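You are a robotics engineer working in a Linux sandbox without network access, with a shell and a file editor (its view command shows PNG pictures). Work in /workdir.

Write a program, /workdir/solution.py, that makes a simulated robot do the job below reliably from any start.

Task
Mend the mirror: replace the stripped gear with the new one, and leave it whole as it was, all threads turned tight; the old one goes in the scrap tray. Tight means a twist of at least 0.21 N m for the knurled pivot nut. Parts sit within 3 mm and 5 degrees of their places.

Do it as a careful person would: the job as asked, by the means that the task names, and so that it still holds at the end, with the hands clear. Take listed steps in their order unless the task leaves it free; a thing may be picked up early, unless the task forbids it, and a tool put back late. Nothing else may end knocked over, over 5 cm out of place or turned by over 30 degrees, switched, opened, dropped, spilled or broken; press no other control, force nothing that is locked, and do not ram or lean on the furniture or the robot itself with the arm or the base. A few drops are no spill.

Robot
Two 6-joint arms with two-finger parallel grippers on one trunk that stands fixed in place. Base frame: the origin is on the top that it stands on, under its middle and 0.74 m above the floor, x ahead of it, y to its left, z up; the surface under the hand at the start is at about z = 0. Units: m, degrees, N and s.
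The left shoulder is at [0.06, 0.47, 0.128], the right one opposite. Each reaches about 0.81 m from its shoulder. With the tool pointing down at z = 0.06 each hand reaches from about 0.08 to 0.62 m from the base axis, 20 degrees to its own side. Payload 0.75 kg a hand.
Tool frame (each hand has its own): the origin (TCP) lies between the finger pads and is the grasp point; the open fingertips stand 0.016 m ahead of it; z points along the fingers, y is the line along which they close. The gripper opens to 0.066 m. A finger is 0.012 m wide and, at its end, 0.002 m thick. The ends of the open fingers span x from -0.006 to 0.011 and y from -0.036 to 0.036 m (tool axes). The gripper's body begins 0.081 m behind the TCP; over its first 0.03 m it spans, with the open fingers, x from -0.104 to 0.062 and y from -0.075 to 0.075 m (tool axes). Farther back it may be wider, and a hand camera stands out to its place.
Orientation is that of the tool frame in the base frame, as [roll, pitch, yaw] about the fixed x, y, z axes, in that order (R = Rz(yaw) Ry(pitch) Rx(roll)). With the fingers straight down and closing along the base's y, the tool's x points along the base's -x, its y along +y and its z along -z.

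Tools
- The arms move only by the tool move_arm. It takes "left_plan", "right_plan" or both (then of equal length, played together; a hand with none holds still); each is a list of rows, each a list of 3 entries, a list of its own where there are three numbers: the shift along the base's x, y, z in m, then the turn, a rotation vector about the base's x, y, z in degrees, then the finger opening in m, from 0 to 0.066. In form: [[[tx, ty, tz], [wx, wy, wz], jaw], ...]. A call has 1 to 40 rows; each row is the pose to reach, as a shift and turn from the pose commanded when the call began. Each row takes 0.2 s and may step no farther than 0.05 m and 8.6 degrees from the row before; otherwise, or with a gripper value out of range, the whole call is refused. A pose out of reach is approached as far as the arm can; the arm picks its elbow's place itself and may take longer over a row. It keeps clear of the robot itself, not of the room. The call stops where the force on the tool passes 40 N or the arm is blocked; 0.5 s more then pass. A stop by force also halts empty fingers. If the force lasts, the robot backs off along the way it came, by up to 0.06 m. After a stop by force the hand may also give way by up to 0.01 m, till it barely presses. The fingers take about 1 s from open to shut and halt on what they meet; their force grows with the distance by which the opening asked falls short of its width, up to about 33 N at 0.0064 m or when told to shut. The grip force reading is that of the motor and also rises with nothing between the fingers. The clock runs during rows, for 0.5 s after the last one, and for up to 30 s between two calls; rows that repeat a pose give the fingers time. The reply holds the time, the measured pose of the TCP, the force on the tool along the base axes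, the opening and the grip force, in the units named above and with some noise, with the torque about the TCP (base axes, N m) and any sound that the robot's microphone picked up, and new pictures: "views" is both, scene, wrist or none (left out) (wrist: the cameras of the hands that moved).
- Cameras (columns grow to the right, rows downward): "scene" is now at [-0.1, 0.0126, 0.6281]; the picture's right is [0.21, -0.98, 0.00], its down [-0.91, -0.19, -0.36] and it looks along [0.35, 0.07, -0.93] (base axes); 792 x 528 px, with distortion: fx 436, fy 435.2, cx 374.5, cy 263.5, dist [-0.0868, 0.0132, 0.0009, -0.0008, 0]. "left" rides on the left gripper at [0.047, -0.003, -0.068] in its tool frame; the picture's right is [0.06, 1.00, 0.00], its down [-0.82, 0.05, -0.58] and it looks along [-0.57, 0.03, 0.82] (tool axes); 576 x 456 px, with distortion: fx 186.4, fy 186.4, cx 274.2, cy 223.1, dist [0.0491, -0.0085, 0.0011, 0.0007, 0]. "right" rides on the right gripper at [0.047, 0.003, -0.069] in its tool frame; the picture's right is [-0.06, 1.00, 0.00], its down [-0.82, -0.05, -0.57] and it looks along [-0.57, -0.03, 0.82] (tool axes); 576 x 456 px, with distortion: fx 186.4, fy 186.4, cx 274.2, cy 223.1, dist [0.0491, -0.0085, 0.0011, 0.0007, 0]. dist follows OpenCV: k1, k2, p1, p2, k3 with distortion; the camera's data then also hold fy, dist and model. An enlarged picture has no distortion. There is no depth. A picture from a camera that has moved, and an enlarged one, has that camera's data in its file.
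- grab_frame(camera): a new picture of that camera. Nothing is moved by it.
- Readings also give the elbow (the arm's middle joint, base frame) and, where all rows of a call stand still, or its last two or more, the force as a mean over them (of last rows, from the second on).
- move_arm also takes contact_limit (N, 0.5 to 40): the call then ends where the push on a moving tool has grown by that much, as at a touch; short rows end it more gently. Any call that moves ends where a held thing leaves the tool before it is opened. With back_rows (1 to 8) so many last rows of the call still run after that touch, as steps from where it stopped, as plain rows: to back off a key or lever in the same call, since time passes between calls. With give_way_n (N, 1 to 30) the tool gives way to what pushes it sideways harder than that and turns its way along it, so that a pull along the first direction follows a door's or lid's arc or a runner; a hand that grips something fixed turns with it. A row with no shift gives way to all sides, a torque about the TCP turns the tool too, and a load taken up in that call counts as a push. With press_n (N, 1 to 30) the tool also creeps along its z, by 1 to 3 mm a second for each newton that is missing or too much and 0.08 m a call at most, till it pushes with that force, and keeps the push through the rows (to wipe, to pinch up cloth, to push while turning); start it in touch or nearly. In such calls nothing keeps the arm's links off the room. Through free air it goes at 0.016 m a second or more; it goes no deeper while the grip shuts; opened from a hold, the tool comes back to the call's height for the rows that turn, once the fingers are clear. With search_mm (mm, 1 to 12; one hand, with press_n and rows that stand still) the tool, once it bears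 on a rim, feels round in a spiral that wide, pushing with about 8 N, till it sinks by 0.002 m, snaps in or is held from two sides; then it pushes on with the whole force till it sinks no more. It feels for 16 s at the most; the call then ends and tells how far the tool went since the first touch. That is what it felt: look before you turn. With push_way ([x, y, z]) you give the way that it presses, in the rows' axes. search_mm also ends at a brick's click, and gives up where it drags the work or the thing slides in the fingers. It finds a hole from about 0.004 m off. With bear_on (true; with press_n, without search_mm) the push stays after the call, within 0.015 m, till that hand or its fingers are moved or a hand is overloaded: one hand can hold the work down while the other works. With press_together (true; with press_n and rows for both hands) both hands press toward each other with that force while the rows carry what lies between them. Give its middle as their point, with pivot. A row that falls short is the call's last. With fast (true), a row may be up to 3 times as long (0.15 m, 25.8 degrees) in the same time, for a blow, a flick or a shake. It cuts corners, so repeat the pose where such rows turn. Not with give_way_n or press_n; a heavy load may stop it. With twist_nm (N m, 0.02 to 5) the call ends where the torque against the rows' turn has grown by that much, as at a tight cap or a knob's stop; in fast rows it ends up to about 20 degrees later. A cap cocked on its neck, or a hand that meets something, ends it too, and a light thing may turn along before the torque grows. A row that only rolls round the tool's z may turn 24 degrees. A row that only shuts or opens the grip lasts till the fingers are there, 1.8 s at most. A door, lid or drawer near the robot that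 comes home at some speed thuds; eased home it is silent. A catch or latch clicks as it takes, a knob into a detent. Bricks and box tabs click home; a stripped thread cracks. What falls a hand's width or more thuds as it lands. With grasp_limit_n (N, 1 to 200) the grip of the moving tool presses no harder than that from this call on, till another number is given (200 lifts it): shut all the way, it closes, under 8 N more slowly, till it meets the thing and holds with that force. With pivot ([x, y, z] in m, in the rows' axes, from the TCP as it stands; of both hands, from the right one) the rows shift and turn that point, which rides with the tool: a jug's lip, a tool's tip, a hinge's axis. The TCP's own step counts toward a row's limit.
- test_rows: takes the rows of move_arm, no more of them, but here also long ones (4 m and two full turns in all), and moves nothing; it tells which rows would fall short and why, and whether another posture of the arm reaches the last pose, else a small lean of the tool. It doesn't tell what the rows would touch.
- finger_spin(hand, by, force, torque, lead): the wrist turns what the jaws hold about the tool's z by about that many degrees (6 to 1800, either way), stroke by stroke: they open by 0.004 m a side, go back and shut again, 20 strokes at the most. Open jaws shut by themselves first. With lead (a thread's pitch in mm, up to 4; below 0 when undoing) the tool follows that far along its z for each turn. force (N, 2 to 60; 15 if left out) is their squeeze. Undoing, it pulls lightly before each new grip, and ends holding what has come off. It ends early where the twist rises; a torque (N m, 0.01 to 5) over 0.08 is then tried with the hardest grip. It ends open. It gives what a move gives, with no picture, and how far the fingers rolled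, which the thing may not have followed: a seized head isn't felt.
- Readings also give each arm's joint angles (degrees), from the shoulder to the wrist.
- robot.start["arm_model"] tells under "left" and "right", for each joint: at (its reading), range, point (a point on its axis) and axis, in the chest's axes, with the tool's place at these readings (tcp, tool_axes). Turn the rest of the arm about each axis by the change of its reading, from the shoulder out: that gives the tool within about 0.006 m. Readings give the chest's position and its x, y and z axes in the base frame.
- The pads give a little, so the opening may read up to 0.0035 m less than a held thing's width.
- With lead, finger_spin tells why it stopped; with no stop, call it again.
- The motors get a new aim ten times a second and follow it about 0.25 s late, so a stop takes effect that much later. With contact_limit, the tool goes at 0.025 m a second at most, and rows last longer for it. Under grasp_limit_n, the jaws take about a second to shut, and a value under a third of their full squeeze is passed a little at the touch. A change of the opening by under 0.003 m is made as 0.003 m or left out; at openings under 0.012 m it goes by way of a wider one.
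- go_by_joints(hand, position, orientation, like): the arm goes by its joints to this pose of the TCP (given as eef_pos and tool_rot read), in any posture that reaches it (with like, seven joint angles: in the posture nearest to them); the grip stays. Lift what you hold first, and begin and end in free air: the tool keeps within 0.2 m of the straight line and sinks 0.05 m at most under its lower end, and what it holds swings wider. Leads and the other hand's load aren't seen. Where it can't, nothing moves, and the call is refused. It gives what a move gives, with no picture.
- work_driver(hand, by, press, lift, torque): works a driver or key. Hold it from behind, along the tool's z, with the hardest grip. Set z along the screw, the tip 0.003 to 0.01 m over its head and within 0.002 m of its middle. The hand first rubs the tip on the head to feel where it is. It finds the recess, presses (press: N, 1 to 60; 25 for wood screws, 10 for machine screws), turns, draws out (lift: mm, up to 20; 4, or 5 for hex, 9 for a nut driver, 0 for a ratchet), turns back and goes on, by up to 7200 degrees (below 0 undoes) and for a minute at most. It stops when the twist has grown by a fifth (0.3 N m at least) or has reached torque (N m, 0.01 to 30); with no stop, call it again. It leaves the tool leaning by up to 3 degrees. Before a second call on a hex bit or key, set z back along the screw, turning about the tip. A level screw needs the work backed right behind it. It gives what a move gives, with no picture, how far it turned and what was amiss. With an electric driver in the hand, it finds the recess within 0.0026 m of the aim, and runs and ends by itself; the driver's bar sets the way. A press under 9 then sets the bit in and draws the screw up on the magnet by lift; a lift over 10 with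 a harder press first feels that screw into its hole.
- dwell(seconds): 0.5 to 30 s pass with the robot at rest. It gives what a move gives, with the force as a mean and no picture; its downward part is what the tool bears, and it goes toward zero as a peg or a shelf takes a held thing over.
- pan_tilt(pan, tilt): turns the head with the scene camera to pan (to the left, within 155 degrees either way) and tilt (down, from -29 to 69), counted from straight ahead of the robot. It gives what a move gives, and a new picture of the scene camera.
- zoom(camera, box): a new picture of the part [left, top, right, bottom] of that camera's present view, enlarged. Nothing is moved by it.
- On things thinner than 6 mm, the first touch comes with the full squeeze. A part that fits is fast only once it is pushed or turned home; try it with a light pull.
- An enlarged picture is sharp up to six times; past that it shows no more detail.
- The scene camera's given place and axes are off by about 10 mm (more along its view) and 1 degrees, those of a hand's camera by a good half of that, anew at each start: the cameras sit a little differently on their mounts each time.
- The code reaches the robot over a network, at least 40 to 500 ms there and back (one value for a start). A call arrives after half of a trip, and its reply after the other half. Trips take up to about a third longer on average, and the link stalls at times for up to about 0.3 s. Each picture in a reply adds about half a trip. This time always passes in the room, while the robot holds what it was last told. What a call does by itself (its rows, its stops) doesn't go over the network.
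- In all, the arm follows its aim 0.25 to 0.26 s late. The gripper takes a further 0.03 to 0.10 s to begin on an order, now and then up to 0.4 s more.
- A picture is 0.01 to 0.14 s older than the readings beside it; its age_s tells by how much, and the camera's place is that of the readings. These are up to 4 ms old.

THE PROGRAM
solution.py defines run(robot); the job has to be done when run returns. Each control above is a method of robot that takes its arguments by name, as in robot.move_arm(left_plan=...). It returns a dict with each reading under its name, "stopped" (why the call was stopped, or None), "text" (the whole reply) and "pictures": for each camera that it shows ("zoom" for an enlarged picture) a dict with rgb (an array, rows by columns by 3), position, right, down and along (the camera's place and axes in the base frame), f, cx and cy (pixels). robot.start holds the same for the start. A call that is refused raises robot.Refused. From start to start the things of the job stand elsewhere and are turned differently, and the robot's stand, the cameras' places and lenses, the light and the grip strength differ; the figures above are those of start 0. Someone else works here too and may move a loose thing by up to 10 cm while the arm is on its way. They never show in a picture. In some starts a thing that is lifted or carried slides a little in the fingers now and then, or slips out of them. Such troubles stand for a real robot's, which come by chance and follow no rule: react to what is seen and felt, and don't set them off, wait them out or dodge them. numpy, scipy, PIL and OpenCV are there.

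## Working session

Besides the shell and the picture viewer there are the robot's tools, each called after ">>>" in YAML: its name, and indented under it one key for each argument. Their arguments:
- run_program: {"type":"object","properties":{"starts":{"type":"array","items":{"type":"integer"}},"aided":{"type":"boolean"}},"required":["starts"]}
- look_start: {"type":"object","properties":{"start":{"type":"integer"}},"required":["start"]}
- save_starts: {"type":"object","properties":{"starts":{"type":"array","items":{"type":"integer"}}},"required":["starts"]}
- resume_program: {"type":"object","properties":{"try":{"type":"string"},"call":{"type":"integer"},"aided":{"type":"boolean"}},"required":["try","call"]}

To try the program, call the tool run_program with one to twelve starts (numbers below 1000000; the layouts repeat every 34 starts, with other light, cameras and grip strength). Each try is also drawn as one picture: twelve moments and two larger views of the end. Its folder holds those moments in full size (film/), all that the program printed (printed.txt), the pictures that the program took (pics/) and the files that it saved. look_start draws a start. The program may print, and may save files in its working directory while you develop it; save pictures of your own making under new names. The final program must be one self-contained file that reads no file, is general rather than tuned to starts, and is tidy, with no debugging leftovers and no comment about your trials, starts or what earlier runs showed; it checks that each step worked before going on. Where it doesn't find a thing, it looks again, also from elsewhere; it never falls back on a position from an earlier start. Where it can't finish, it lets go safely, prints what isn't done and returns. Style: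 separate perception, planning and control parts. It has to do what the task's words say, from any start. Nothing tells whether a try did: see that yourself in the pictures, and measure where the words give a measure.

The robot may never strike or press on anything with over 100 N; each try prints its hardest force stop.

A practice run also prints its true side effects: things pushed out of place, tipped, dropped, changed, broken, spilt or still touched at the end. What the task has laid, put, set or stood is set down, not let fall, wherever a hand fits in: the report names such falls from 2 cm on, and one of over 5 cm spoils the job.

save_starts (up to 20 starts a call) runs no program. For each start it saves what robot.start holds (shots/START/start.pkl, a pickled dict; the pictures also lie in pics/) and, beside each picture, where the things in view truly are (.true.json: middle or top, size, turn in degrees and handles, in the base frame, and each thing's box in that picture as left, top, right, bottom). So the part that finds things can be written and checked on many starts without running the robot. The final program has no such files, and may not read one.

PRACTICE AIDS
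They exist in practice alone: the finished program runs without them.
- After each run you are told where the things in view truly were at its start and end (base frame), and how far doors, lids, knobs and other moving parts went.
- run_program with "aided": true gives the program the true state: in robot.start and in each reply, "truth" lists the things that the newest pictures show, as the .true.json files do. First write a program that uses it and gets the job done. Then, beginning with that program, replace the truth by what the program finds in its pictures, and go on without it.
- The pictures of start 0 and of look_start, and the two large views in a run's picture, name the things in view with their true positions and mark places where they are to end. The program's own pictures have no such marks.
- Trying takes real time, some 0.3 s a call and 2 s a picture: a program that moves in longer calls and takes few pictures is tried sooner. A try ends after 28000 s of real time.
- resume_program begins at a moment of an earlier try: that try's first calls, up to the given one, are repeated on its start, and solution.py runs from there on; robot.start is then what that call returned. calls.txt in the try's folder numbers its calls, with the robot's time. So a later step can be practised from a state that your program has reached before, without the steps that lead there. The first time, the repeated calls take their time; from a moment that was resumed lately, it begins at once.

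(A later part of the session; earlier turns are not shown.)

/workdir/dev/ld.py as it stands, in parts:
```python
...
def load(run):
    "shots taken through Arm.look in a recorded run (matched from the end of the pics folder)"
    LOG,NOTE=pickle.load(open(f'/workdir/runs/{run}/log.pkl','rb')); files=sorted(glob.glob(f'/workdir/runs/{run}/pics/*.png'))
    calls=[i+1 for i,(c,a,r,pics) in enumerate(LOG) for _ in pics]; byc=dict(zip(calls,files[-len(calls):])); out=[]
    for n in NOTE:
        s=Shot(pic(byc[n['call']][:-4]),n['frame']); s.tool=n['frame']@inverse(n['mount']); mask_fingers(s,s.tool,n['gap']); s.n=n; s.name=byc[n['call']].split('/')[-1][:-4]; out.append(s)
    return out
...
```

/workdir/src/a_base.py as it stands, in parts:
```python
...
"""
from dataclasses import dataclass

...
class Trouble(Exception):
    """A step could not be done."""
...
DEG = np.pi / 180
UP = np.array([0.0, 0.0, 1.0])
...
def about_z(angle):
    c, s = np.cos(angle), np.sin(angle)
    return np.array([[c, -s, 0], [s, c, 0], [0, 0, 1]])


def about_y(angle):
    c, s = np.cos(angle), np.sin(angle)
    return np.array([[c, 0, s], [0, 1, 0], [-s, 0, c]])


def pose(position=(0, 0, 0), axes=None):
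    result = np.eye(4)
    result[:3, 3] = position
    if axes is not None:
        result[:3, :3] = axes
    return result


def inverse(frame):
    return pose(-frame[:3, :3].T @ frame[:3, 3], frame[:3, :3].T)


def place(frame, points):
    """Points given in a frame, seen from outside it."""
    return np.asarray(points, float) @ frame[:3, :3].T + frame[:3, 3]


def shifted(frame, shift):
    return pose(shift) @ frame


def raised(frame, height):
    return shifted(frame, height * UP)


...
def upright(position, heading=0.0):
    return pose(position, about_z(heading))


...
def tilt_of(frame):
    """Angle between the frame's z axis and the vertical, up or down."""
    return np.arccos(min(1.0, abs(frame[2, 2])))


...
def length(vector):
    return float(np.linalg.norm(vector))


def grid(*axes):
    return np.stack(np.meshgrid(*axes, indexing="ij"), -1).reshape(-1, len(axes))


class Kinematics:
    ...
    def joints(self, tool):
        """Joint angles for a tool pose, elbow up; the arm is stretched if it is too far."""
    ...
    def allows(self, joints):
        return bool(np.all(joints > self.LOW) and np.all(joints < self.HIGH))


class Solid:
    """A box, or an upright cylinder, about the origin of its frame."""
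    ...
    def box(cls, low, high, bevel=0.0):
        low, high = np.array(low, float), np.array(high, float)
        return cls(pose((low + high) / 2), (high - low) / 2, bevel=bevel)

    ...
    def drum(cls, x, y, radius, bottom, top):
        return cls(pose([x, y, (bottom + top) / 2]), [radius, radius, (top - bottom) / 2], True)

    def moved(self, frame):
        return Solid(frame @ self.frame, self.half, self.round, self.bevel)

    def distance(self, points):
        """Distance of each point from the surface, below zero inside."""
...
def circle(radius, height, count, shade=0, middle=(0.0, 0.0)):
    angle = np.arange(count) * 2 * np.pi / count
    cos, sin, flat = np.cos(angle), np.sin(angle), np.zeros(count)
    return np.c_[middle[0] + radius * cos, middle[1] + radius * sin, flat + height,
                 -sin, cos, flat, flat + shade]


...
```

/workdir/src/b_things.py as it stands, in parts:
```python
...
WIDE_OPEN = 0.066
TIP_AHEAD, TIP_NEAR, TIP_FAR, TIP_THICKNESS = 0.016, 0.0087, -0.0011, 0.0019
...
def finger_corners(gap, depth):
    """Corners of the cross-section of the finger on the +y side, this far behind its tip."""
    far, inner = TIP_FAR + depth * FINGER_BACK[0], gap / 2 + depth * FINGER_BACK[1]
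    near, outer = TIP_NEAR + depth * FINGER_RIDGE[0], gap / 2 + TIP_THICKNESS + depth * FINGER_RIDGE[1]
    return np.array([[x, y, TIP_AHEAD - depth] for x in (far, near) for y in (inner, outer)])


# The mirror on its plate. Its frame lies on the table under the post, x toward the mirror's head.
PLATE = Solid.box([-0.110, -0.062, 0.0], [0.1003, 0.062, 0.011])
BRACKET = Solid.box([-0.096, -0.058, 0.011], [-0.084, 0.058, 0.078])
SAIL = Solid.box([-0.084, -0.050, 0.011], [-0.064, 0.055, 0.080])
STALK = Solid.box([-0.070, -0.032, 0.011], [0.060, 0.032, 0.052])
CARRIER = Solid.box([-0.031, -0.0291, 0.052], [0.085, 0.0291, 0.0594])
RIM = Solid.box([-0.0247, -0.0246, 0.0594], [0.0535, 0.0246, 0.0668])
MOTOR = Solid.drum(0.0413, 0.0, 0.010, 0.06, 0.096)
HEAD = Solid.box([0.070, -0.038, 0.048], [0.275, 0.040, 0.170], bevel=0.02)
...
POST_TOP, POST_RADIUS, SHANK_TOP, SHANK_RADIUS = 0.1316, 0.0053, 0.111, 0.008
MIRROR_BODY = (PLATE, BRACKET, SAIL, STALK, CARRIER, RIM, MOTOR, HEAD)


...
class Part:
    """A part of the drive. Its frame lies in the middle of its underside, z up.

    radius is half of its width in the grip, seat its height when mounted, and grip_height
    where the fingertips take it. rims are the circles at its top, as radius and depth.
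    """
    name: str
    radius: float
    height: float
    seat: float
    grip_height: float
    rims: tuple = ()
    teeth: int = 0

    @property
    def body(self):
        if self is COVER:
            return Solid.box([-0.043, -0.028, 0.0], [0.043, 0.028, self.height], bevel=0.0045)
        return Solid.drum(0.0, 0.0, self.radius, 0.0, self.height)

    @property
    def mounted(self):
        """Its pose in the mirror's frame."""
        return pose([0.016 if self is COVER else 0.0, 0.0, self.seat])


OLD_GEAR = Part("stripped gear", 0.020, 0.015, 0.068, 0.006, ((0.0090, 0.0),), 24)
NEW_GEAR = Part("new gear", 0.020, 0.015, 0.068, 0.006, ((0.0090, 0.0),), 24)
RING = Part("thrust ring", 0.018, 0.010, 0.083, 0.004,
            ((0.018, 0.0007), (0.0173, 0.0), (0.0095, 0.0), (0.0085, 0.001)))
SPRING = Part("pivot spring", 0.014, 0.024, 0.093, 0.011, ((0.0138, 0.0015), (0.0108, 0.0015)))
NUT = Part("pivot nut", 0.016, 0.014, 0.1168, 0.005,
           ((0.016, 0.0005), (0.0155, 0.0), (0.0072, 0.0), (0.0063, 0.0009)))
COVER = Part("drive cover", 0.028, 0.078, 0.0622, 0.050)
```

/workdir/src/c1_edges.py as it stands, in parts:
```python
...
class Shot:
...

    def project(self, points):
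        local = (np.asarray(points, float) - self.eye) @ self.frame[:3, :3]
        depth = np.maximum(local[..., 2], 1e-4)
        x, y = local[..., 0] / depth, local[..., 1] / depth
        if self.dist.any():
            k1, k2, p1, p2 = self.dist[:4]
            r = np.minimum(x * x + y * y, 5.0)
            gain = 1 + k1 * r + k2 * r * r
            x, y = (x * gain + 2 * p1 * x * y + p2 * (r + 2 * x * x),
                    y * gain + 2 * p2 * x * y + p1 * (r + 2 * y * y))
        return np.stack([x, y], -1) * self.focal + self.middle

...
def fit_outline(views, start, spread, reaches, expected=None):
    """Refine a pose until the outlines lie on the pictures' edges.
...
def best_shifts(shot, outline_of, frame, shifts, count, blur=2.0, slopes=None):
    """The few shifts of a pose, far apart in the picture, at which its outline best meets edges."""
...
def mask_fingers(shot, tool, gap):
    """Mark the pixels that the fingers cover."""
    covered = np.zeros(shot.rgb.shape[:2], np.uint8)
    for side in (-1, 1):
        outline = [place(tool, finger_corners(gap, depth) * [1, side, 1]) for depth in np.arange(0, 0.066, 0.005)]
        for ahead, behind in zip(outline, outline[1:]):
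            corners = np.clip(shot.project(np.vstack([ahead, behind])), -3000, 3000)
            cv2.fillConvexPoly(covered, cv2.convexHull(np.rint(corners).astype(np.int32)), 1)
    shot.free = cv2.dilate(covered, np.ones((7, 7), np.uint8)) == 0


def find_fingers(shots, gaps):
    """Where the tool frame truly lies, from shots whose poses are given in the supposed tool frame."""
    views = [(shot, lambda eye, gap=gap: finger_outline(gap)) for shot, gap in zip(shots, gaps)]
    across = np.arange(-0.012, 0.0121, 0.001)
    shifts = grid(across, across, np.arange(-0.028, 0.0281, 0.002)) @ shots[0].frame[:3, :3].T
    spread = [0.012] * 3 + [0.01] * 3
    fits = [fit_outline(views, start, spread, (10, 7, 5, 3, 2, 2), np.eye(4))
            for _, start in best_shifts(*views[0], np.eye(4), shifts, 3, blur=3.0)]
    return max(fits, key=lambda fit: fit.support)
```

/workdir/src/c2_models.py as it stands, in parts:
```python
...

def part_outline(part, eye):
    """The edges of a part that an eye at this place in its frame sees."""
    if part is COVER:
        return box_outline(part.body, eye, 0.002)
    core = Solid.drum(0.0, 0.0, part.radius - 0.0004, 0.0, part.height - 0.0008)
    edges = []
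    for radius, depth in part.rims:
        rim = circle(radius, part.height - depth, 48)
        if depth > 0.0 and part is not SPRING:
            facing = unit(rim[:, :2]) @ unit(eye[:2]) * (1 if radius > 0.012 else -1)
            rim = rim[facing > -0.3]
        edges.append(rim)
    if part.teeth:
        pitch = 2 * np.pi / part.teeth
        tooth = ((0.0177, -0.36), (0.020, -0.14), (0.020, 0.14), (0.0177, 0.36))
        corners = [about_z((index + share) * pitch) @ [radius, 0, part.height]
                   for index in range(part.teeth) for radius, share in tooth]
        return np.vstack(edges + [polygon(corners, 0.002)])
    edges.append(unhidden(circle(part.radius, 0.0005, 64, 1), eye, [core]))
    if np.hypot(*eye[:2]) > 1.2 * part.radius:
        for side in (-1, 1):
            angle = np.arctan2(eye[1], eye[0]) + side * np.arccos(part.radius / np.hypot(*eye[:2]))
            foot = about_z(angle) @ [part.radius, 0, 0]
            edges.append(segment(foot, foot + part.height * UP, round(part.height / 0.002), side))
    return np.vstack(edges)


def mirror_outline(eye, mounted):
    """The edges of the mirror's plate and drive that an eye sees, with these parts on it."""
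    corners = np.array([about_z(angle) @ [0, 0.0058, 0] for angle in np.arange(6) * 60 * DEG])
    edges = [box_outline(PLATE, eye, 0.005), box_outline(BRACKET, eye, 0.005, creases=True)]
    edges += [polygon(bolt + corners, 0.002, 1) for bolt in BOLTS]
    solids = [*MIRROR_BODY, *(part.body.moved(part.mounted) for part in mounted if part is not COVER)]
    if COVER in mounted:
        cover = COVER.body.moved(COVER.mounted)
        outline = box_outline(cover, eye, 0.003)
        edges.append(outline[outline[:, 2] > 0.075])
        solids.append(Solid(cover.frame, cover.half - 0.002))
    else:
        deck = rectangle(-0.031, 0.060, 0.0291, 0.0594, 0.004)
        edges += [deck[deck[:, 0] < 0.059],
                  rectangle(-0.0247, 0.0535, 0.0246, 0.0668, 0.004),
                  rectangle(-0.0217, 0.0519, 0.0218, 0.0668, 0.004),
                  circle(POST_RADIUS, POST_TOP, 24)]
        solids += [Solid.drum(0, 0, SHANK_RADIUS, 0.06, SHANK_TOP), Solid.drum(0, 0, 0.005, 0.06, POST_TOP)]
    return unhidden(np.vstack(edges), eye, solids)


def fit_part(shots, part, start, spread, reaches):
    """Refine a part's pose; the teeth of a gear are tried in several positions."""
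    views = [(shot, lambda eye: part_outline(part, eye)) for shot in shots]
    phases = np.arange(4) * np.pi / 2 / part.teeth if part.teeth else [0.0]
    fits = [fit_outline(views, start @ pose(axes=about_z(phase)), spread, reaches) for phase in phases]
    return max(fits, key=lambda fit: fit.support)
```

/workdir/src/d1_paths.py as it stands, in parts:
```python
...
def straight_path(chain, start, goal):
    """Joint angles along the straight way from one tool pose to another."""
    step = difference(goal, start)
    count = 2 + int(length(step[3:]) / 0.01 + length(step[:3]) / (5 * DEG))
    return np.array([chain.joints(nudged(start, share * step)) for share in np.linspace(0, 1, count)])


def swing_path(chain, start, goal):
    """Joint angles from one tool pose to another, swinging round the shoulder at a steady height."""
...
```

```bash
cd /workdir && python3 - <<'E'
import json,glob
for i in range(20):
    T={}
    for f in glob.glob(f'shots/{i}/pics/*.true.json'):
        for t in json.load(open(f))['things']: T[t['name']]=t
    print(i,' | '.join('%s %s %s'%(k[:7],t.get('centre',t.get('top'))[:2],t['yaw']) for k,t in sorted(T.items())))
E
ls runs/010_start0 runs/010_start0/film; tail -30 runs/010_start0/printed.txt | cut -c1-200
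```

```text
0 drive c [0.135, 0.085] -90.0 | new gea [0.078, 0.246] -74.0 | paint t [0.645, 0.62] -84.0 | parts b [0.635, -0.43] -85.0 | scrap [0.227, -0.158] -59.0
1 drive c [0.135, 0.085] -90.0 | leaflet [0.509, 0.172] -74.0 | new gea [0.274, 0.071] -25.0 | parts b [0.635, -0.43] -85.0 | scrap [0.121, -0.213] -113.0 | scrap t [0.121, -0.213] -113.0
2 drive c [0.135, -0.015] -90.0 | leaflet [0.36, 0.06] -75.0 | new gea [0.051, 0.201] 133.0 | paint t [0.645, 0.52] -84.0 | scrap [0.245, -0.322] -58.0 | scrap t [0.245, -0.322] -58.0
3 drive c [0.135, 0.085] -90.0 | new gea [0.193, 0.251] 107.0 | parts b [0.635, -0.43] -85.0 | scrap [0.256, -0.154] -88.0
4 drive c [0.135, 0.085] -90.0 | new gea [0.036, 0.257] -169.0 | paint t [0.645, 0.62] -84.0 | parts b [0.635, -0.43] -85.0 | scrap [0.042, -0.235] -127.0
5 drive c [0.165, -0.135] 90.0 | new gea [0.135, -0.347] 78.0 | scrap [0.111, 0.131] 118.0
6 drive c [0.165, -0.085] 90.0 | new gea [0.092, -0.332] -130.0 | scrap [0.191, 0.214] 119.0 | scrap t [0.191, 0.214] 119.0
7 drive c [0.135, 0.085] -90.0 | leaflet [0.451, 0.155] -102.0 | new gea [0.022, 0.25] 7.0 | parts b [0.635, -0.43] -85.0 | scrap [0.008, -0.208] -93.0
8 drive c [0.135, 0.085] -90.0 | leaflet [0.365, 0.161] -71.0 | new gea [0.046, 0.266] 71.0 | parts b [0.635, -0.43] -85.0 | scrap [0.254, -0.197] -125.0 | scrap t [0.254, -0.197] -125.0
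9 drive c [0.135, 0.085] -90.0 | leaflet [0.368, 0.119] -89.0 | new gea [0.202, 0.24] -84.0 | parts b [0.635, -0.43] -85.0 | scrap [0.077, -0.231] -97.0
10 drive c [0.115, -0.035] 90.0 | new gea [0.05, -0.22] 73.0 | scrap [0.228, 0.267] 109.0 | scrap t [0.228, 0.267] 109.0
11 drive c [0.215, -0.135] 90.0 | new gea [0.331, -0.145] 112.0 | scrap [0.14, 0.223] 59.0
12 drive c [0.135, 0.185] -90.0 | leaflet [0.467, 0.255] -75.0 | new gea [0.046, 0.147] -4.0 | scrap [0.141, -0.206] -101.0 | scrap t [0.141, -0.206] -101.0
13 drive c [0.135, 0.085] -90.0 | leaflet [0.43, 0.05] -73.0 | new gea [0.072, 0.251] -59.0 | parts b [0.635, -0.43] -85.0 | scrap [0.127, -0.229] -115.0 | scrap t [0.127, -0.229] -115.0
14 drive c [0.165, -0.085] 90.0 | new gea [0.273, 0.048] -29.0 | scrap [0.119, 0.241] 66.0 | scrap t [0.119, 0.241] 66.0
15 drive c [0.135, -0.015] -90.0 | leaflet [0.428, -0.083] -73.0 | new gea [0.201, 0.241] 35.0 | scrap [0.068, -0.271] -107.0 | scrap t [0.068, -0.271] -107.0
16 drive c [0.215, -0.135] 90.0 | new gea [0.252, -0.404] 66.0 | scrap [0.141, 0.27] 112.0 | scrap t [0.141, 0.27] 112.0
17 drive c [0.165, -0.085] 90.0 | new gea [0.288, -0.309] 2.0 | scrap [0.06, 0.265] 73.0 | scrap t [0.06, 0.265] 73.0
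18 drive c [0.135, 0.085] -90.0 | leaflet [0.357, 0.126] -83.0 | new gea [0.18, 0.366] -35.0 | parts b [0.635, -0.43] -85.0 | scrap [0.061, -0.199] -108.0
19 drive c [0.165, -0.235] 90.0 | new gea [0.257, -0.347] -174.0 | scrap [0.126, 0.136] 91.0
runs/010_start0:
calls.txt
film
film.png
log.pkl
pics
printed.txt
solution.py

runs/010_start0/film:
00_309s.png
01_379s.png
02_379s.png
03_449s.png
04_472s.png
05_472s.png
06_481s.png
07_481s.png
08_506s.png
09_531s.png
10_531s.png
11_534s.png
     pivot spring [0.221, 0.362, 0.032] [0.028, 0.028, 0.024] yaw -48.0 tilt 3 [0.019, 0.045]
 t 495.1 p [0.2197 0.3593 0.017 ] err mm [-0.3 -0.7  9. ] rot [-0.   0.1  0.1] F [-0.5, 0.0, -2.6] T [-0.14, -0.31, -0.03] gap 0.0262 12.7 q [34.8, -13.6, 0.0, 149.8, 0.0, 43.9, -55.2] stopped in row 
 t 496.5 p [0.2198 0.3594 0.0173] err mm [0.1 0.1 0.3] rot [ 0.1 -0.1 -0. ] F [3.5, -2.5, -3.3] T [-0.12, -0.17, 0.02] gap 0.0502 0.1 q [34.8, -13.6, 0.0, 149.8, -0.1, 43.9, -55.0] None
     pivot spring [0.22, 0.364, 0.012] [0.028, 0.028, 0.024] yaw -49.0 tilt 0 [0.0, 0.024]
 t 498.6 p [0.2212 0.3578 0.1965] err mm [ 1.2 -2.2 -3.5] rot [0.4 0.5 0.1] F [0.2, -0.8, -5.2] T [-0.09, -0.29, 0.03] gap 0.0502 0.1 q [34.9, -30.4, 0.0, 124.3, -0.1, 86.7, -55.0] None
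 t 501.7 p [0.1407 0.1021 0.1954] err mm [ 1.7  1.1 -4.6] rot [ 0.4 -0.1  0.1] F [-0.7, 9.6, -4.9] T [-0.31, 0.02, -0.03] gap 0.0502 0.0 q [77.8, 3.8, 0.0, 91.6, -0.2, 85.0, -12.2] None
 t 502.8 p [0.1406 0.1008 0.1614] err mm [ 1.6 -0.2  1.4] rot [ 0.  -0.2  0.2] F [1.1, -1.2, 4.4] T [0.29, 0.16, -0.03] gap 0.0502 0.1 q [77.8, 4.7, 0.0, 97.0, -0.2, 78.3, -12.0] None
 t 506.3 p [0.1407 0.1002 0.0976] err mm [ 1.7 -0.8  1.6] rot [ 0.  -0.2  0.2] F [0.5, -1.5, 3.8] T [0.28, 0.11, 0.05] gap 0.0502 0.0 q [77.8, 8.4, 0.0, 104.9, -0.2, 66.7, -12.0] None
 t 508.0 p [0.1402 0.1005 0.0966] err mm [ 1.2 -0.5  0.6] rot [-0.  -0.1 -0.2] F [-1.6, 1.3, 5.3] T [0.06, -0.02, 0.03] gap 0.0395 12.4 q [77.8, 8.5, 0.0, 105.0, -0.2, 66.6, -12.3] None
     thrust ring [0.135, 0.1, 0.088] [0.036, 0.036, 0.01] yaw -90.0 tilt 0 [0.083, 0.093]
     pivot spring [0.22, 0.364, 0.012] [0.028, 0.028, 0.024] yaw -49.0 tilt 0 [0.0, 0.024]
 t 512.6 p [0.1394 0.1005 0.1788] err mm [  0.4  -0.5 -11.2] rot [ 1.8  0.3 -0.3] F [0.0, -2.0, -5.4] T [-0.27, 0.0, 0.02] gap 0.0395 12.4 q [77.9, 5.3, 0.0, 92.9, -0.1, 83.6, -12.4] None
     thrust ring [0.135, 0.101, 0.17] [0.036, 0.036, 0.01] yaw -90.0 tilt 5 [0.163, 0.177]
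     pivot spring [0.22, 0.364, 0.012] [0.028, 0.028, 0.024] yaw -49.0 tilt 0 [0.0, 0.024]
 t 515.6 p [0.2922 0.3595 0.1901] err mm [ 2.2 -0.5  0.1] rot [ 0.1  0.5 -0.2] F [5.4, -2.6, 1.9] T [0.1, 0.02, 0.01] gap 0.0395 12.8 q [25.4, -18.4, 0.0, 116.4, 0.1, 82.5, -64.9] None
 t 518.0 p [0.2898 0.3604 0.0349] err mm [-0.2  0.4  2.9] rot [-0.2  0.  -0.1] F [1.5, 0.5, 3.8] T [0.17, 0.25, -0.05] gap 0.0395 12.9 q [25.4, -5.8, 0.0, 137.1, 0.2, 48.7, -64.9] None
     thrust ring [0.29, 0.366, 0.026] [0.036, 0.036, 0.01] yaw -90.0 tilt 6 [0.019, 0.033]
     pivot spring [0.22, 0.364, 0.012] [0.028, 0.028, 0.024] yaw -49.0 tilt 0 [0.0, 0.024]
 t 519.4 p [0.2912 0.3598 0.0279] err mm [ 1.2 -0.2 22.9] rot [-0.3 -0.1 -0.1] F [3.3, -2.4, -3.2] T [-0.17, -0.32, 0.02] gap 0.0395 12.8 q [25.4, -4.6, 0.0, 137.4, 0.2, 46.9, -64.9] stopped in row 4 
 t 520.6 p [0.2905 0.3601 0.0278] err mm [-0.7  0.3 -0.1] rot [ 0.1 -0.  -0. ] F [7.7, -2.7, -3.3] T [-0.1, -0.15, 0.0] gap 0.0494 0.1 q [25.4, -4.6, 0.0, 137.5, 0.2, 46.9, -65.0] None
     thrust ring [0.292, 0.364, 0.02] [0.036, 0.036, 0.01] yaw -90.0 tilt 0 [0.015, 0.025]
     pivot spring [0.22, 0.364, 0.012] [0.028, 0.028, 0.024] yaw -49.0 tilt 0 [0.0, 0.024]
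 t 522.6 p [0.2895 0.3596 0.1954] err mm [-0.5 -0.4 -4.6] rot [ 0.5  0.9 -0.1] F [0.7, -0.5, -4.8] T [-0.25, -0.24, 0.01] gap 0.0494 0.2 q [25.7, -18.6, 0.0, 115.5, -0.1, 84.2, -64.4] None
 t 525.4 p [0.1405 0.1023 0.1959] err mm [ 1.5  1.3 -4.1] rot [ 0.8 -0.1 -0.2] F [-2.2, 8.4, -5.1] T [-0.29, -0.02, -0.02] gap 0.0525 0.0 q [77.8, 4.0, 0.0, 91.3, -0.3, 85.5, -12.5] None
 t 526.6 p [0.1405 0.1023 0.1613] err mm [1.5 1.3 1.3] rot [ 0.4 -0.2 -0.1] F [0.9, -1.2, 4.3] T [0.29, 0.1, -0.03] gap 0.0525 0.1 q [77.8, 4.7, 0.0, 97.0, -0.3, 78.6, -12.3] None
 t 530.7 p [0.1399 0.1015 0.0847] err mm [0.9 0.5 2.7] rot [ 0.4 -0.2 -0.1] F [0.0, -1.4, 3.5] T [0.31, 0.1, 0.01] gap 0.0525 0.0 q [78.0, 9.4, 0.0, 106.2, -0.3, 64.8, -12.1] None
 t 532.7 p [0.1352 0.1013 0.0835] err mm [-3.8  0.3  1.5] rot [ 0.6  0.1 -0.5] F [-1.0, -3.1, 9.9] T [0.42, -0.06, -0.02] gap 0.039 13.5 q [78.5, 9.5, 0.0, 106.3, 0.0, 64.8, -12.1] None
     stripped gear [0.292, 0.365, 0.008] [0.04, 0.04, 0.015] yaw -90.0 tilt 0 [0.0, 0.015]
 t 534.0 p [0.1351 0.1011 0.0853] err mm [  -3.9    0.1 -104.7] rot [ 0.7  0.2 -0.4] F [-0.2, 0.2, 1.3] T [0.31, 0.1, -0.03] gap 0.0272 0.1 q [78.5, 9.5, 0.0, 106.0, 0.0, 65.3, -12.0] stopped in row 3
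     stripped gear [0.292, 0.365, 0.008] [0.04, 0.04, 0.015] yaw -90.0 tilt 0 [0.0, 0.015]
```

```bash
cd /workdir && python3 - <<'E'
import re
p='src/b_things.py'; s=open(p).read()
s=s.replace('''# The mirror on its plate.''','''def hand_points(gap):
    """Points on the fingers, the gripper's body and the camera."""
    fingers = [finger_corners(gap, depth) * [1, side, 1] for side in (-1, 1) for depth in np.arange(0, 0.09, 0.008)]
    back = [-0.081, -0.11, -0.14]
    return np.vstack([*fingers,
                      grid([0.035, 0.066], [-0.024, 0.0, 0.024], [-0.056, -0.08]),
                      grid([-0.036, 0.036], np.linspace(-0.076, 0.076, 7), back),
                      grid(np.linspace(-0.104, 0.080, 8), [-0.034, 0.0, 0.034], back)])


ARM_RADIUS = 0.042
ROBOT_BODY = (Solid.drum(0.0, 0.0, 0.054, 0.0, 0.05), Solid.drum(0.0, 0.0, 0.040, 0.0, 0.11),
              Solid.drum(-0.005, 0.0, 0.032, 0.0, 0.7),
              *(Solid.drum(0.06, y, radius, 0.0, top)
                for y in (-0.47, 0.47) for radius, top in ((0.11, 0.022), (0.08, 0.17))),
              *(Solid.box([-0.14, y - 0.06, 0.0], [0.0, y + 0.06, 0.11]) for y in (-0.47, 0.47)))

# The scrap tray. Its frame lies on the table under its middle, x along its length.
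TRAY = Solid.box([-0.065, -0.050, 0.0], [0.065, 0.050, 0.028])
TRAY_FLOOR = 0.004
TRAY_WALLS = (*(Solid.box([x - 0.002, -0.050, 0.0], [x + 0.002, 0.050, 0.028]) for x in (-0.063, 0.063)),
              *(Solid.box([-0.065, y - 0.002, 0.0], [0.065, y + 0.002, 0.028]) for y in (-0.048, 0.048)))

# The mirror on its plate.''')
s=s.replace('''MIRROR_BODY = (PLATE, BRACKET, SAIL, STALK, CARRIER, RIM, MOTOR, HEAD)
''','''SHANK = Solid.drum(0.0, 0.0, SHANK_RADIUS, 0.06, SHANK_TOP)
THREAD = Solid.drum(0.0, 0.0, POST_RADIUS - 0.0003, 0.06, POST_TOP)
MIRROR_BODY = (PLATE, BRACKET, SAIL, STALK, CARRIER, RIM, MOTOR, HEAD, SHANK, THREAD)
''')
s=s.replace('''    @property
    def mounted(self):''','''    @property
    def points(self):
        """Points round its top and bottom edges."""
        if self is COVER:
            return grid(np.linspace(-0.043, 0.043, 5), [-0.028, 0.028], [0.0, self.height / 2, self.height])
        return np.vstack([circle(self.radius, height, 12)[:, :3] for height in (0.0, self.height)])

    @property
    def opening(self):
        """How far the fingers open to pass it."""
        return min(WIDE_OPEN, 2 * self.radius + 0.018)

    @property
    def mounted(self):''')
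s=s.replace('(0.0095, 0.0), (0.0085, 0.001)','(0.0095, 0.0), (0.0082, 0.001)')
s=s.replace('0.083, 0.004,','0.083, 0.003,').replace('0.1168, 0.005,','0.1168, 0.003,').replace('0.068, 0.006,','0.068, 0.005,')
open(p,'w').write(s)

p='src/c2_models.py'; s=open(p).read()
s=s.replace('''        solids += [Solid.drum(0, 0, SHANK_RADIUS, 0.06, SHANK_TOP), Solid.drum(0, 0, 0.005, 0.06, POST_TOP)]
''','')
s=s.replace('''def part_outline(part, eye):
    """The edges of a part that an eye at this place in its frame sees."""''','''def part_outline(part, eye, teeth=True):
    """The edges of a part that an eye at this place in its frame sees."""''')
s=s.replace("    if part.teeth:\n        pitch","    if part.teeth and not teeth:\n        edges.append(circle(part.radius - 0.001, part.height, 48))\n    elif part.teeth:\n        pitch")
s=s.replace("circle(part.radius, 0.0005, 64, 1)","circle(part.radius, 0.0005, 64)").replace("round(part.height / 0.002), side))","round(part.height / 0.002)))")
s=s[:s.index('def fit_part')]+'''def fit_part(shots, part, start, spread, reaches, expected=None):
    """Refine a part's pose; the teeth of a gear are tried in several positions."""
    views = [(shot, lambda eye: part_outline(part, eye)) for shot in shots]
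    expected = start if expected is None else expected
    phases = np.arange(4) * np.pi / 2 / part.teeth if part.teeth else [0.0]
    fits = [fit_outline(views, start @ upright([0, 0, 0], phase), spread, reaches,
                        expected @ upright([0, 0, 0], phase)) for phase in phases]
    return max(fits, key=lambda fit: fit.support)


def find_part(shot, part, guess, within, spread):
    """The best fit of a part within some distance of a guess, sideways and in height."""
    pixel = length(shot.eye - guess[:3, 3]) / shot.focal[0]
    step = max(within[0] / 40, 2 * pixel)
    across = np.arange(-within[0], within[0] + step / 2, step)
    shifts = grid(across, across, np.linspace(-within[1], within[1], 3))
    starts = best_shifts(shot, lambda eye: part_outline(part, eye, teeth=False), guess, shifts, 3,
                         blur=max(2.0, 0.8 * step / pixel))
    fits = [fit_part([shot], part, start, spread, (8, 6, 4, 3, 2, 2), guess) for _, start in starts]
    return max(fits, key=lambda fit: fit.support)


def fit_mirror(shots, start, mounted):
    views = [(shot, lambda eye: mirror_outline(eye, mounted)) for shot in shots]
    return fit_outline(views, start, [0.03] * 3 + [0.015] * 3, (10, 7, 5, 3, 2, 2))


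def find_mirror(shot, guess, mounted, within):
    """The best fit of the mirror within some distance of a guess."""
    across = np.arange(-within, within + 0.001, 0.002)
    shifts, slopes, starts = grid(across, across, [-0.4 * within, 0.0, 0.4 * within]), shot.slopes(2.5), []
    for yaw in np.array([-4, 0, 4]) * DEG:
        starts += best_shifts(shot, lambda eye: mirror_outline(eye, mounted), guess @ upright([0, 0, 0], yaw),
                              shifts, 2, 2.5, slopes)
    return max((fit_mirror([shot], start, mounted) for _, start in starts), key=lambda fit: fit.support)
'''
open(p,'w').write(s)

p='src/c1_edges.py'; s=open(p).read()
s=s.replace('''    def project(self, points):''','''    def within(self, frame):
        """The same shot with its pose given in another frame."""
        shot = copy(self)
        shot.frame = inverse(frame) @ self.frame
        return shot

    def mask_out(self, *hulls):
        """Leave out the pixels that the convex hulls of these sets of points cover."""
        covered = np.zeros(self.free.shape, np.uint8)
        for points in hulls:
            corners = np.rint(np.clip(self.project(points), -3000, 3000)).astype(np.int32)
            cv2.fillConvexPoly(covered, cv2.convexHull(corners), 1)
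        self.free = self.free & (cv2.dilate(covered, np.ones((7, 7), np.uint8)) == 0)

    def project(self, points):''')
a=s.index('    """Mark the pixels that the fingers cover."""'); b=s.index('def find_fingers')
s=s[:a]+'''    slices = [np.vstack([finger_corners(gap, depth), finger_corners(gap, depth + 0.005)])
              for depth in np.arange(0, 0.061, 0.005)]
    shot.mask_out(*(place(tool, corners * [1, side, 1]) for corners in slices for side in (-1, 1)))


'''+s[b:]
open(p,'w').write(s)
p='src/a_base.py'; s=open(p).read()
s=s.replace("from dataclasses import dataclass","from copy import copy\nfrom dataclasses import dataclass")
open(p,'w').write(s)
E
cat > src/d2_plans.py <<'E'


class Bench:
    """What is known of the bench: the mirror, the tray, other things, and where the parts are."""

    def __init__(self):
        self.mirror = None
        self.tray = None
        self.clutter = []
        self.bare_spots = np.zeros((0, 2))
        self.mounted = [OLD_GEAR, RING, SPRING, NUT, COVER]
        self.lying = {}

    def obstacles(self, besides=None):
        solids = [*ROBOT_BODY, *self.clutter]
        solids += [solid.moved(self.mirror) for solid in MIRROR_BODY]
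        solids += [part.body.moved(self.mirror @ part.mounted) for part in self.mounted if part is not besides]
        solids += [part.body.moved(frame) for part, frame in self.lying.items() if part is not besides]
        if self.tray is not None:
            solids += [wall.moved(self.tray) for wall in TRAY_WALLS]
        return solids


AMPLE_ROOM = 0.03


def clearances(chain, postures, shape, solids):
    """Room round the arm, and round the shape at its tool, in each posture; -1 where it is out of range."""
    elbows, wrists, tools = map(np.array, zip(*map(chain.links, postures)))
    hand = shape @ tools[:, :3, :3].transpose(0, 2, 1) + tools[:, None, :3, 3]
    share = np.linspace(0, 1, 8)[:, None]
    arm = np.concatenate([elbows[:, None] + share * (wrists - elbows)[:, None],
                          wrists[:, None] + share[::3] * 0.08 * tools[:, None, :3, 2]], 1)
    room = np.full(len(postures), AMPLE_ROOM)
    for solid in solids:
        room = np.minimum(room, solid.distance(arm).min(1) - ARM_RADIUS)
        near = solid.distance(tools[:, :3, 3]) < 0.22
        if near.any():
            room[near] = np.minimum(room[near], solid.distance(hand[near]).min(1))
    return np.where([chain.allows(joints) for joints in postures], room, -1.0)


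def lifted(chain, tool, height, reach=1.0):
    """The tool raised to a height, and drawn in toward the shoulder as far as the arm needs."""
    tool = raised(tool, max(0.0, height - tool[2, 3]))
    wrist = tool[:3, 3] - chain.HAND * tool[:3, 2] - chain.shoulder
    out = np.hypot(*wrist[:2])
    most = min(reach, np.sqrt(max(0.01, 0.595**2 - wrist[2] ** 2)))
    return shifted(tool, wrist * [1, 1, 0] * min(0.0, most / out - 1))


def route(chain, start, goal, shape, solids):
    """The lowest way from one tool pose to another that keeps well clear of things."""
    best = (-np.inf, None)
    for height in (0.07, 0.13, 0.19, 0.25, 0.32, 0.38):
        for reach in (1.0, 0.33):
            first, last = lifted(chain, start, height, reach), lifted(chain, goal, height, reach)
            path = np.vstack([straight_path(chain, start, first), swing_path(chain, first, last),
                              straight_path(chain, last, goal)])
            room = clearances(chain, path, shape, solids)
            way = np.array([chain.tool(joints)[:3, 3] for joints in path])
            wanted = np.minimum(*(room[end] + 0.2 * np.linalg.norm(way - way[end], axis=1) for end in (0, -1)))
            spare = (room - np.minimum(wanted, 0.025)).min()
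            if spare > -0.003:
                return path
            if room.min() > min(0.004, room[0] - 0.001, room[-1] - 0.001) and spare > best[0]:
                best = (spare, path)
    if best[1] is None:
        raise Trouble("there is no clear way for the arm")
    return best[1]


def tool_on(part, heading, lean=0.0):
    """The tool's pose, in a part's frame, when it grips the part."""
    pinch = 0.004
    axes = about_z(heading) @ about_y(lean) @ np.diag([1.0, -1.0, -1.0])
    off_axis = 0.0 if part is NUT else 0.002
    return pose([0, 0, part.grip_height + pinch], axes) @ pose([-off_axis, 0, pinch - TIP_AHEAD])


@dataclass
class Choice:
    """A tool pose with the room that the arm has in it and on the way down to it."""
    tool: np.ndarray
    room: float
    merit: float


LEAST_ROOM = 0.004
UPRIGHT_ONLY = (0.0,)
ANY_LEAN = np.array([0, -15, 15, -30, 30]) * DEG
HEADINGS = np.arange(-180, 180, 15) * DEG


def best_tool(chain, tools, shape, solids):
    """Of several poses for the same purpose, the one that is roomiest and least awkward."""
    tools = np.array(tools)
    postures = np.array([chain.joints(tool) for tool in tools])
    room = clearances(chain, postures, shape, solids)
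    for rise in (0.03, 0.06, 0.10, 0.15):
        open_ = np.flatnonzero(room > 0)
        if len(open_):
            above = [chain.joints(lifted(chain, tools[k], tools[k, 2, 3] + rise)) for k in open_]
            room[open_] = np.minimum(room[open_], clearances(chain, above, shape, solids))
    stretched = np.maximum(0.0, 50 * DEG - postures[:, 2])
    leans = np.array([tilt_of(tool) for tool in tools])
    merits = room - 0.02 * leans - 0.0015 * postures[:, 5] ** 2 - 0.015 * stretched - (room < LEAST_ROOM)
    best = int(merits.argmax())
    return Choice(tools[best], room[best], merits[best])


def plan_grasp(chain, part, frame, solids, leans=UPRIGHT_ONLY):
    """How to take a part that stands at this pose. The cover is taken the way it will be put back."""
    headings = [np.pi] if part is COVER else HEADINGS
    tools = [frame @ tool_on(part, heading, lean) for heading in headings for lean in leans]
    return best_tool(chain, tools, hand_points(part.opening), solids)


def loaded_shape(part, grip, gap):
    return np.vstack([hand_points(gap), place(grip, part.points)])


def plan_release(chain, part, grip, position, solids, gap):
    """How to stand a part, held at this pose in the tool's frame, at a position."""
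    tools = [upright(position, heading) @ inverse(grip) for heading in HEADINGS]
    return best_tool(chain, tools, loaded_shape(part, grip, gap), solids)


def plan_parking(bench, chain, part, grip, taker=None, taker_leans=UPRIGHT_ONLY):
    """Where to stand a held part on the table, so that the arm or another one can take it again."""
    solids = bench.obstacles()
    spots = np.c_[bench.bare_spots, np.zeros(len(bench.bare_spots))]
    apart = np.min([solid.distance(spots + 0.01 * UP) for solid in solids], 0) - part.body.half[0]
    for other in bench.lying.values():
        apart = np.minimum(apart, np.linalg.norm(spots - other[:3, 3], axis=1) - 0.05)
    reaches = [np.linalg.norm((spots - arm.shoulder)[:, :2], axis=1) for arm in (chain, taker or chain)]
    costs = (np.linalg.norm(spots - bench.mirror[:3, 3], axis=1) + 6 * np.maximum(0, 0.045 - apart)
             + sum(3 * np.maximum(0, reach - 0.48) for reach in reaches))
    usable = np.flatnonzero((apart > 0.012) & (np.maximum(*reaches) < 0.68))
    best = None
    for index in usable[np.argsort(costs[usable])][:120:2]:
        choice = plan_release(chain, part, grip, spots[index], solids, part.opening)
        if taker is not None and choice.room > LEAST_ROOM:
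            taken = plan_grasp(taker, part, choice.tool @ grip, solids, taker_leans)
            choice = Choice(choice.tool, min(choice.room, taken.room), min(choice.merit, taken.merit))
        if best is None or choice.merit > best.merit + 0.002:
            best = choice
        if best.merit > 0.022:
            break
    if best is None or best.room < LEAST_ROOM:
        raise Trouble(f"there is no room on the table for the {part.name}")
    return best.tool


def plan_strokes(chain, tool, gap, solids):
    """The widest range of roll angles, up to a good half turn, that the hand can sweep at a pose."""
    rolls = np.arange(-160, 161, 10) * DEG
    postures = np.tile(chain.joints(tool), (len(rolls), 1))
    postures[:, 5] = rolls
    free = clearances(chain, postures, hand_points(gap), solids) > 0.012
    low = high = int(abs(rolls - chain.joints(tool)[5]).argmin())
    for _ in range(len(rolls)):
        low -= int(high - low < 22 and low > 0 and free[low - 1])
        high += int(high - low < 22 and high < len(rolls) - 1 and free[high + 1])
    if high - low < 3:
        raise Trouble("there is no room to turn the nut")
    return rolls[low], rolls[high]
E
grep -n "grasp_limit\|finger_spin" runs/010_start0/calls.txt | head -5 | cut -c1-250; grep -n "held thing\|leaves\|left the" -r runs/*/printed.txt | head -3 | cut -c1-400
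```

```text
27:27 112.5 s finger_spin
29:29 175.5 s finger_spin
31:31 244.5 s finger_spin
33:33 308.9 s finger_spin
36:36 378.7 s finger_spin
runs/008_start0/printed.txt:5: t 315.9 p [0.1388 0.1042 0.185 ] err mm [ -0.2  -0.8 -15. ] rot [ 1.   0.3 -0.2] F [0.2, -1.2, 0.2] T [-0.01, 0.03, -0.01] gap 0.0 25.9 q [77.9, 4.7, 0.0, 92.5, 0.0, 84.9, 153.7] stopped in row 6 (left hand): the held thing left the tool; the commanded pose is now the measured one
runs/008_start0/printed.txt:21: t 342.1 p [0.1703 0.1816 0.1323] err mm [ -79.7 -178.4  -67.7] rot [ 3.8  0.9 -0.1] F [0.8, -1.4, -0.3] T [0.03, 0.01, 0.03] gap 0.0 25.4 q [69.4, -3.8, 0.0, 113.2, -0.5, 74.5, -20.5] stopped in row 4 (left hand): the held thing left the tool; the commanded pose is now the measured one
runs/008_start0/printed.txt:34: t 360.5 p [0.1396 0.1031 0.137 ] err mm [  0.6   2.1 -63. ] rot [1.9 0.3 0.3] F [0.0, -1.1, 9.0] T [0.36, 0.09, 0.03] gap 0.0307 13.1 q [77.8, 6.6, 0.0, 99.3, -0.1, 76.0, -11.9] stopped in row 7 (left hand): the held thing left the tool; the commanded pose is now the measured one
```

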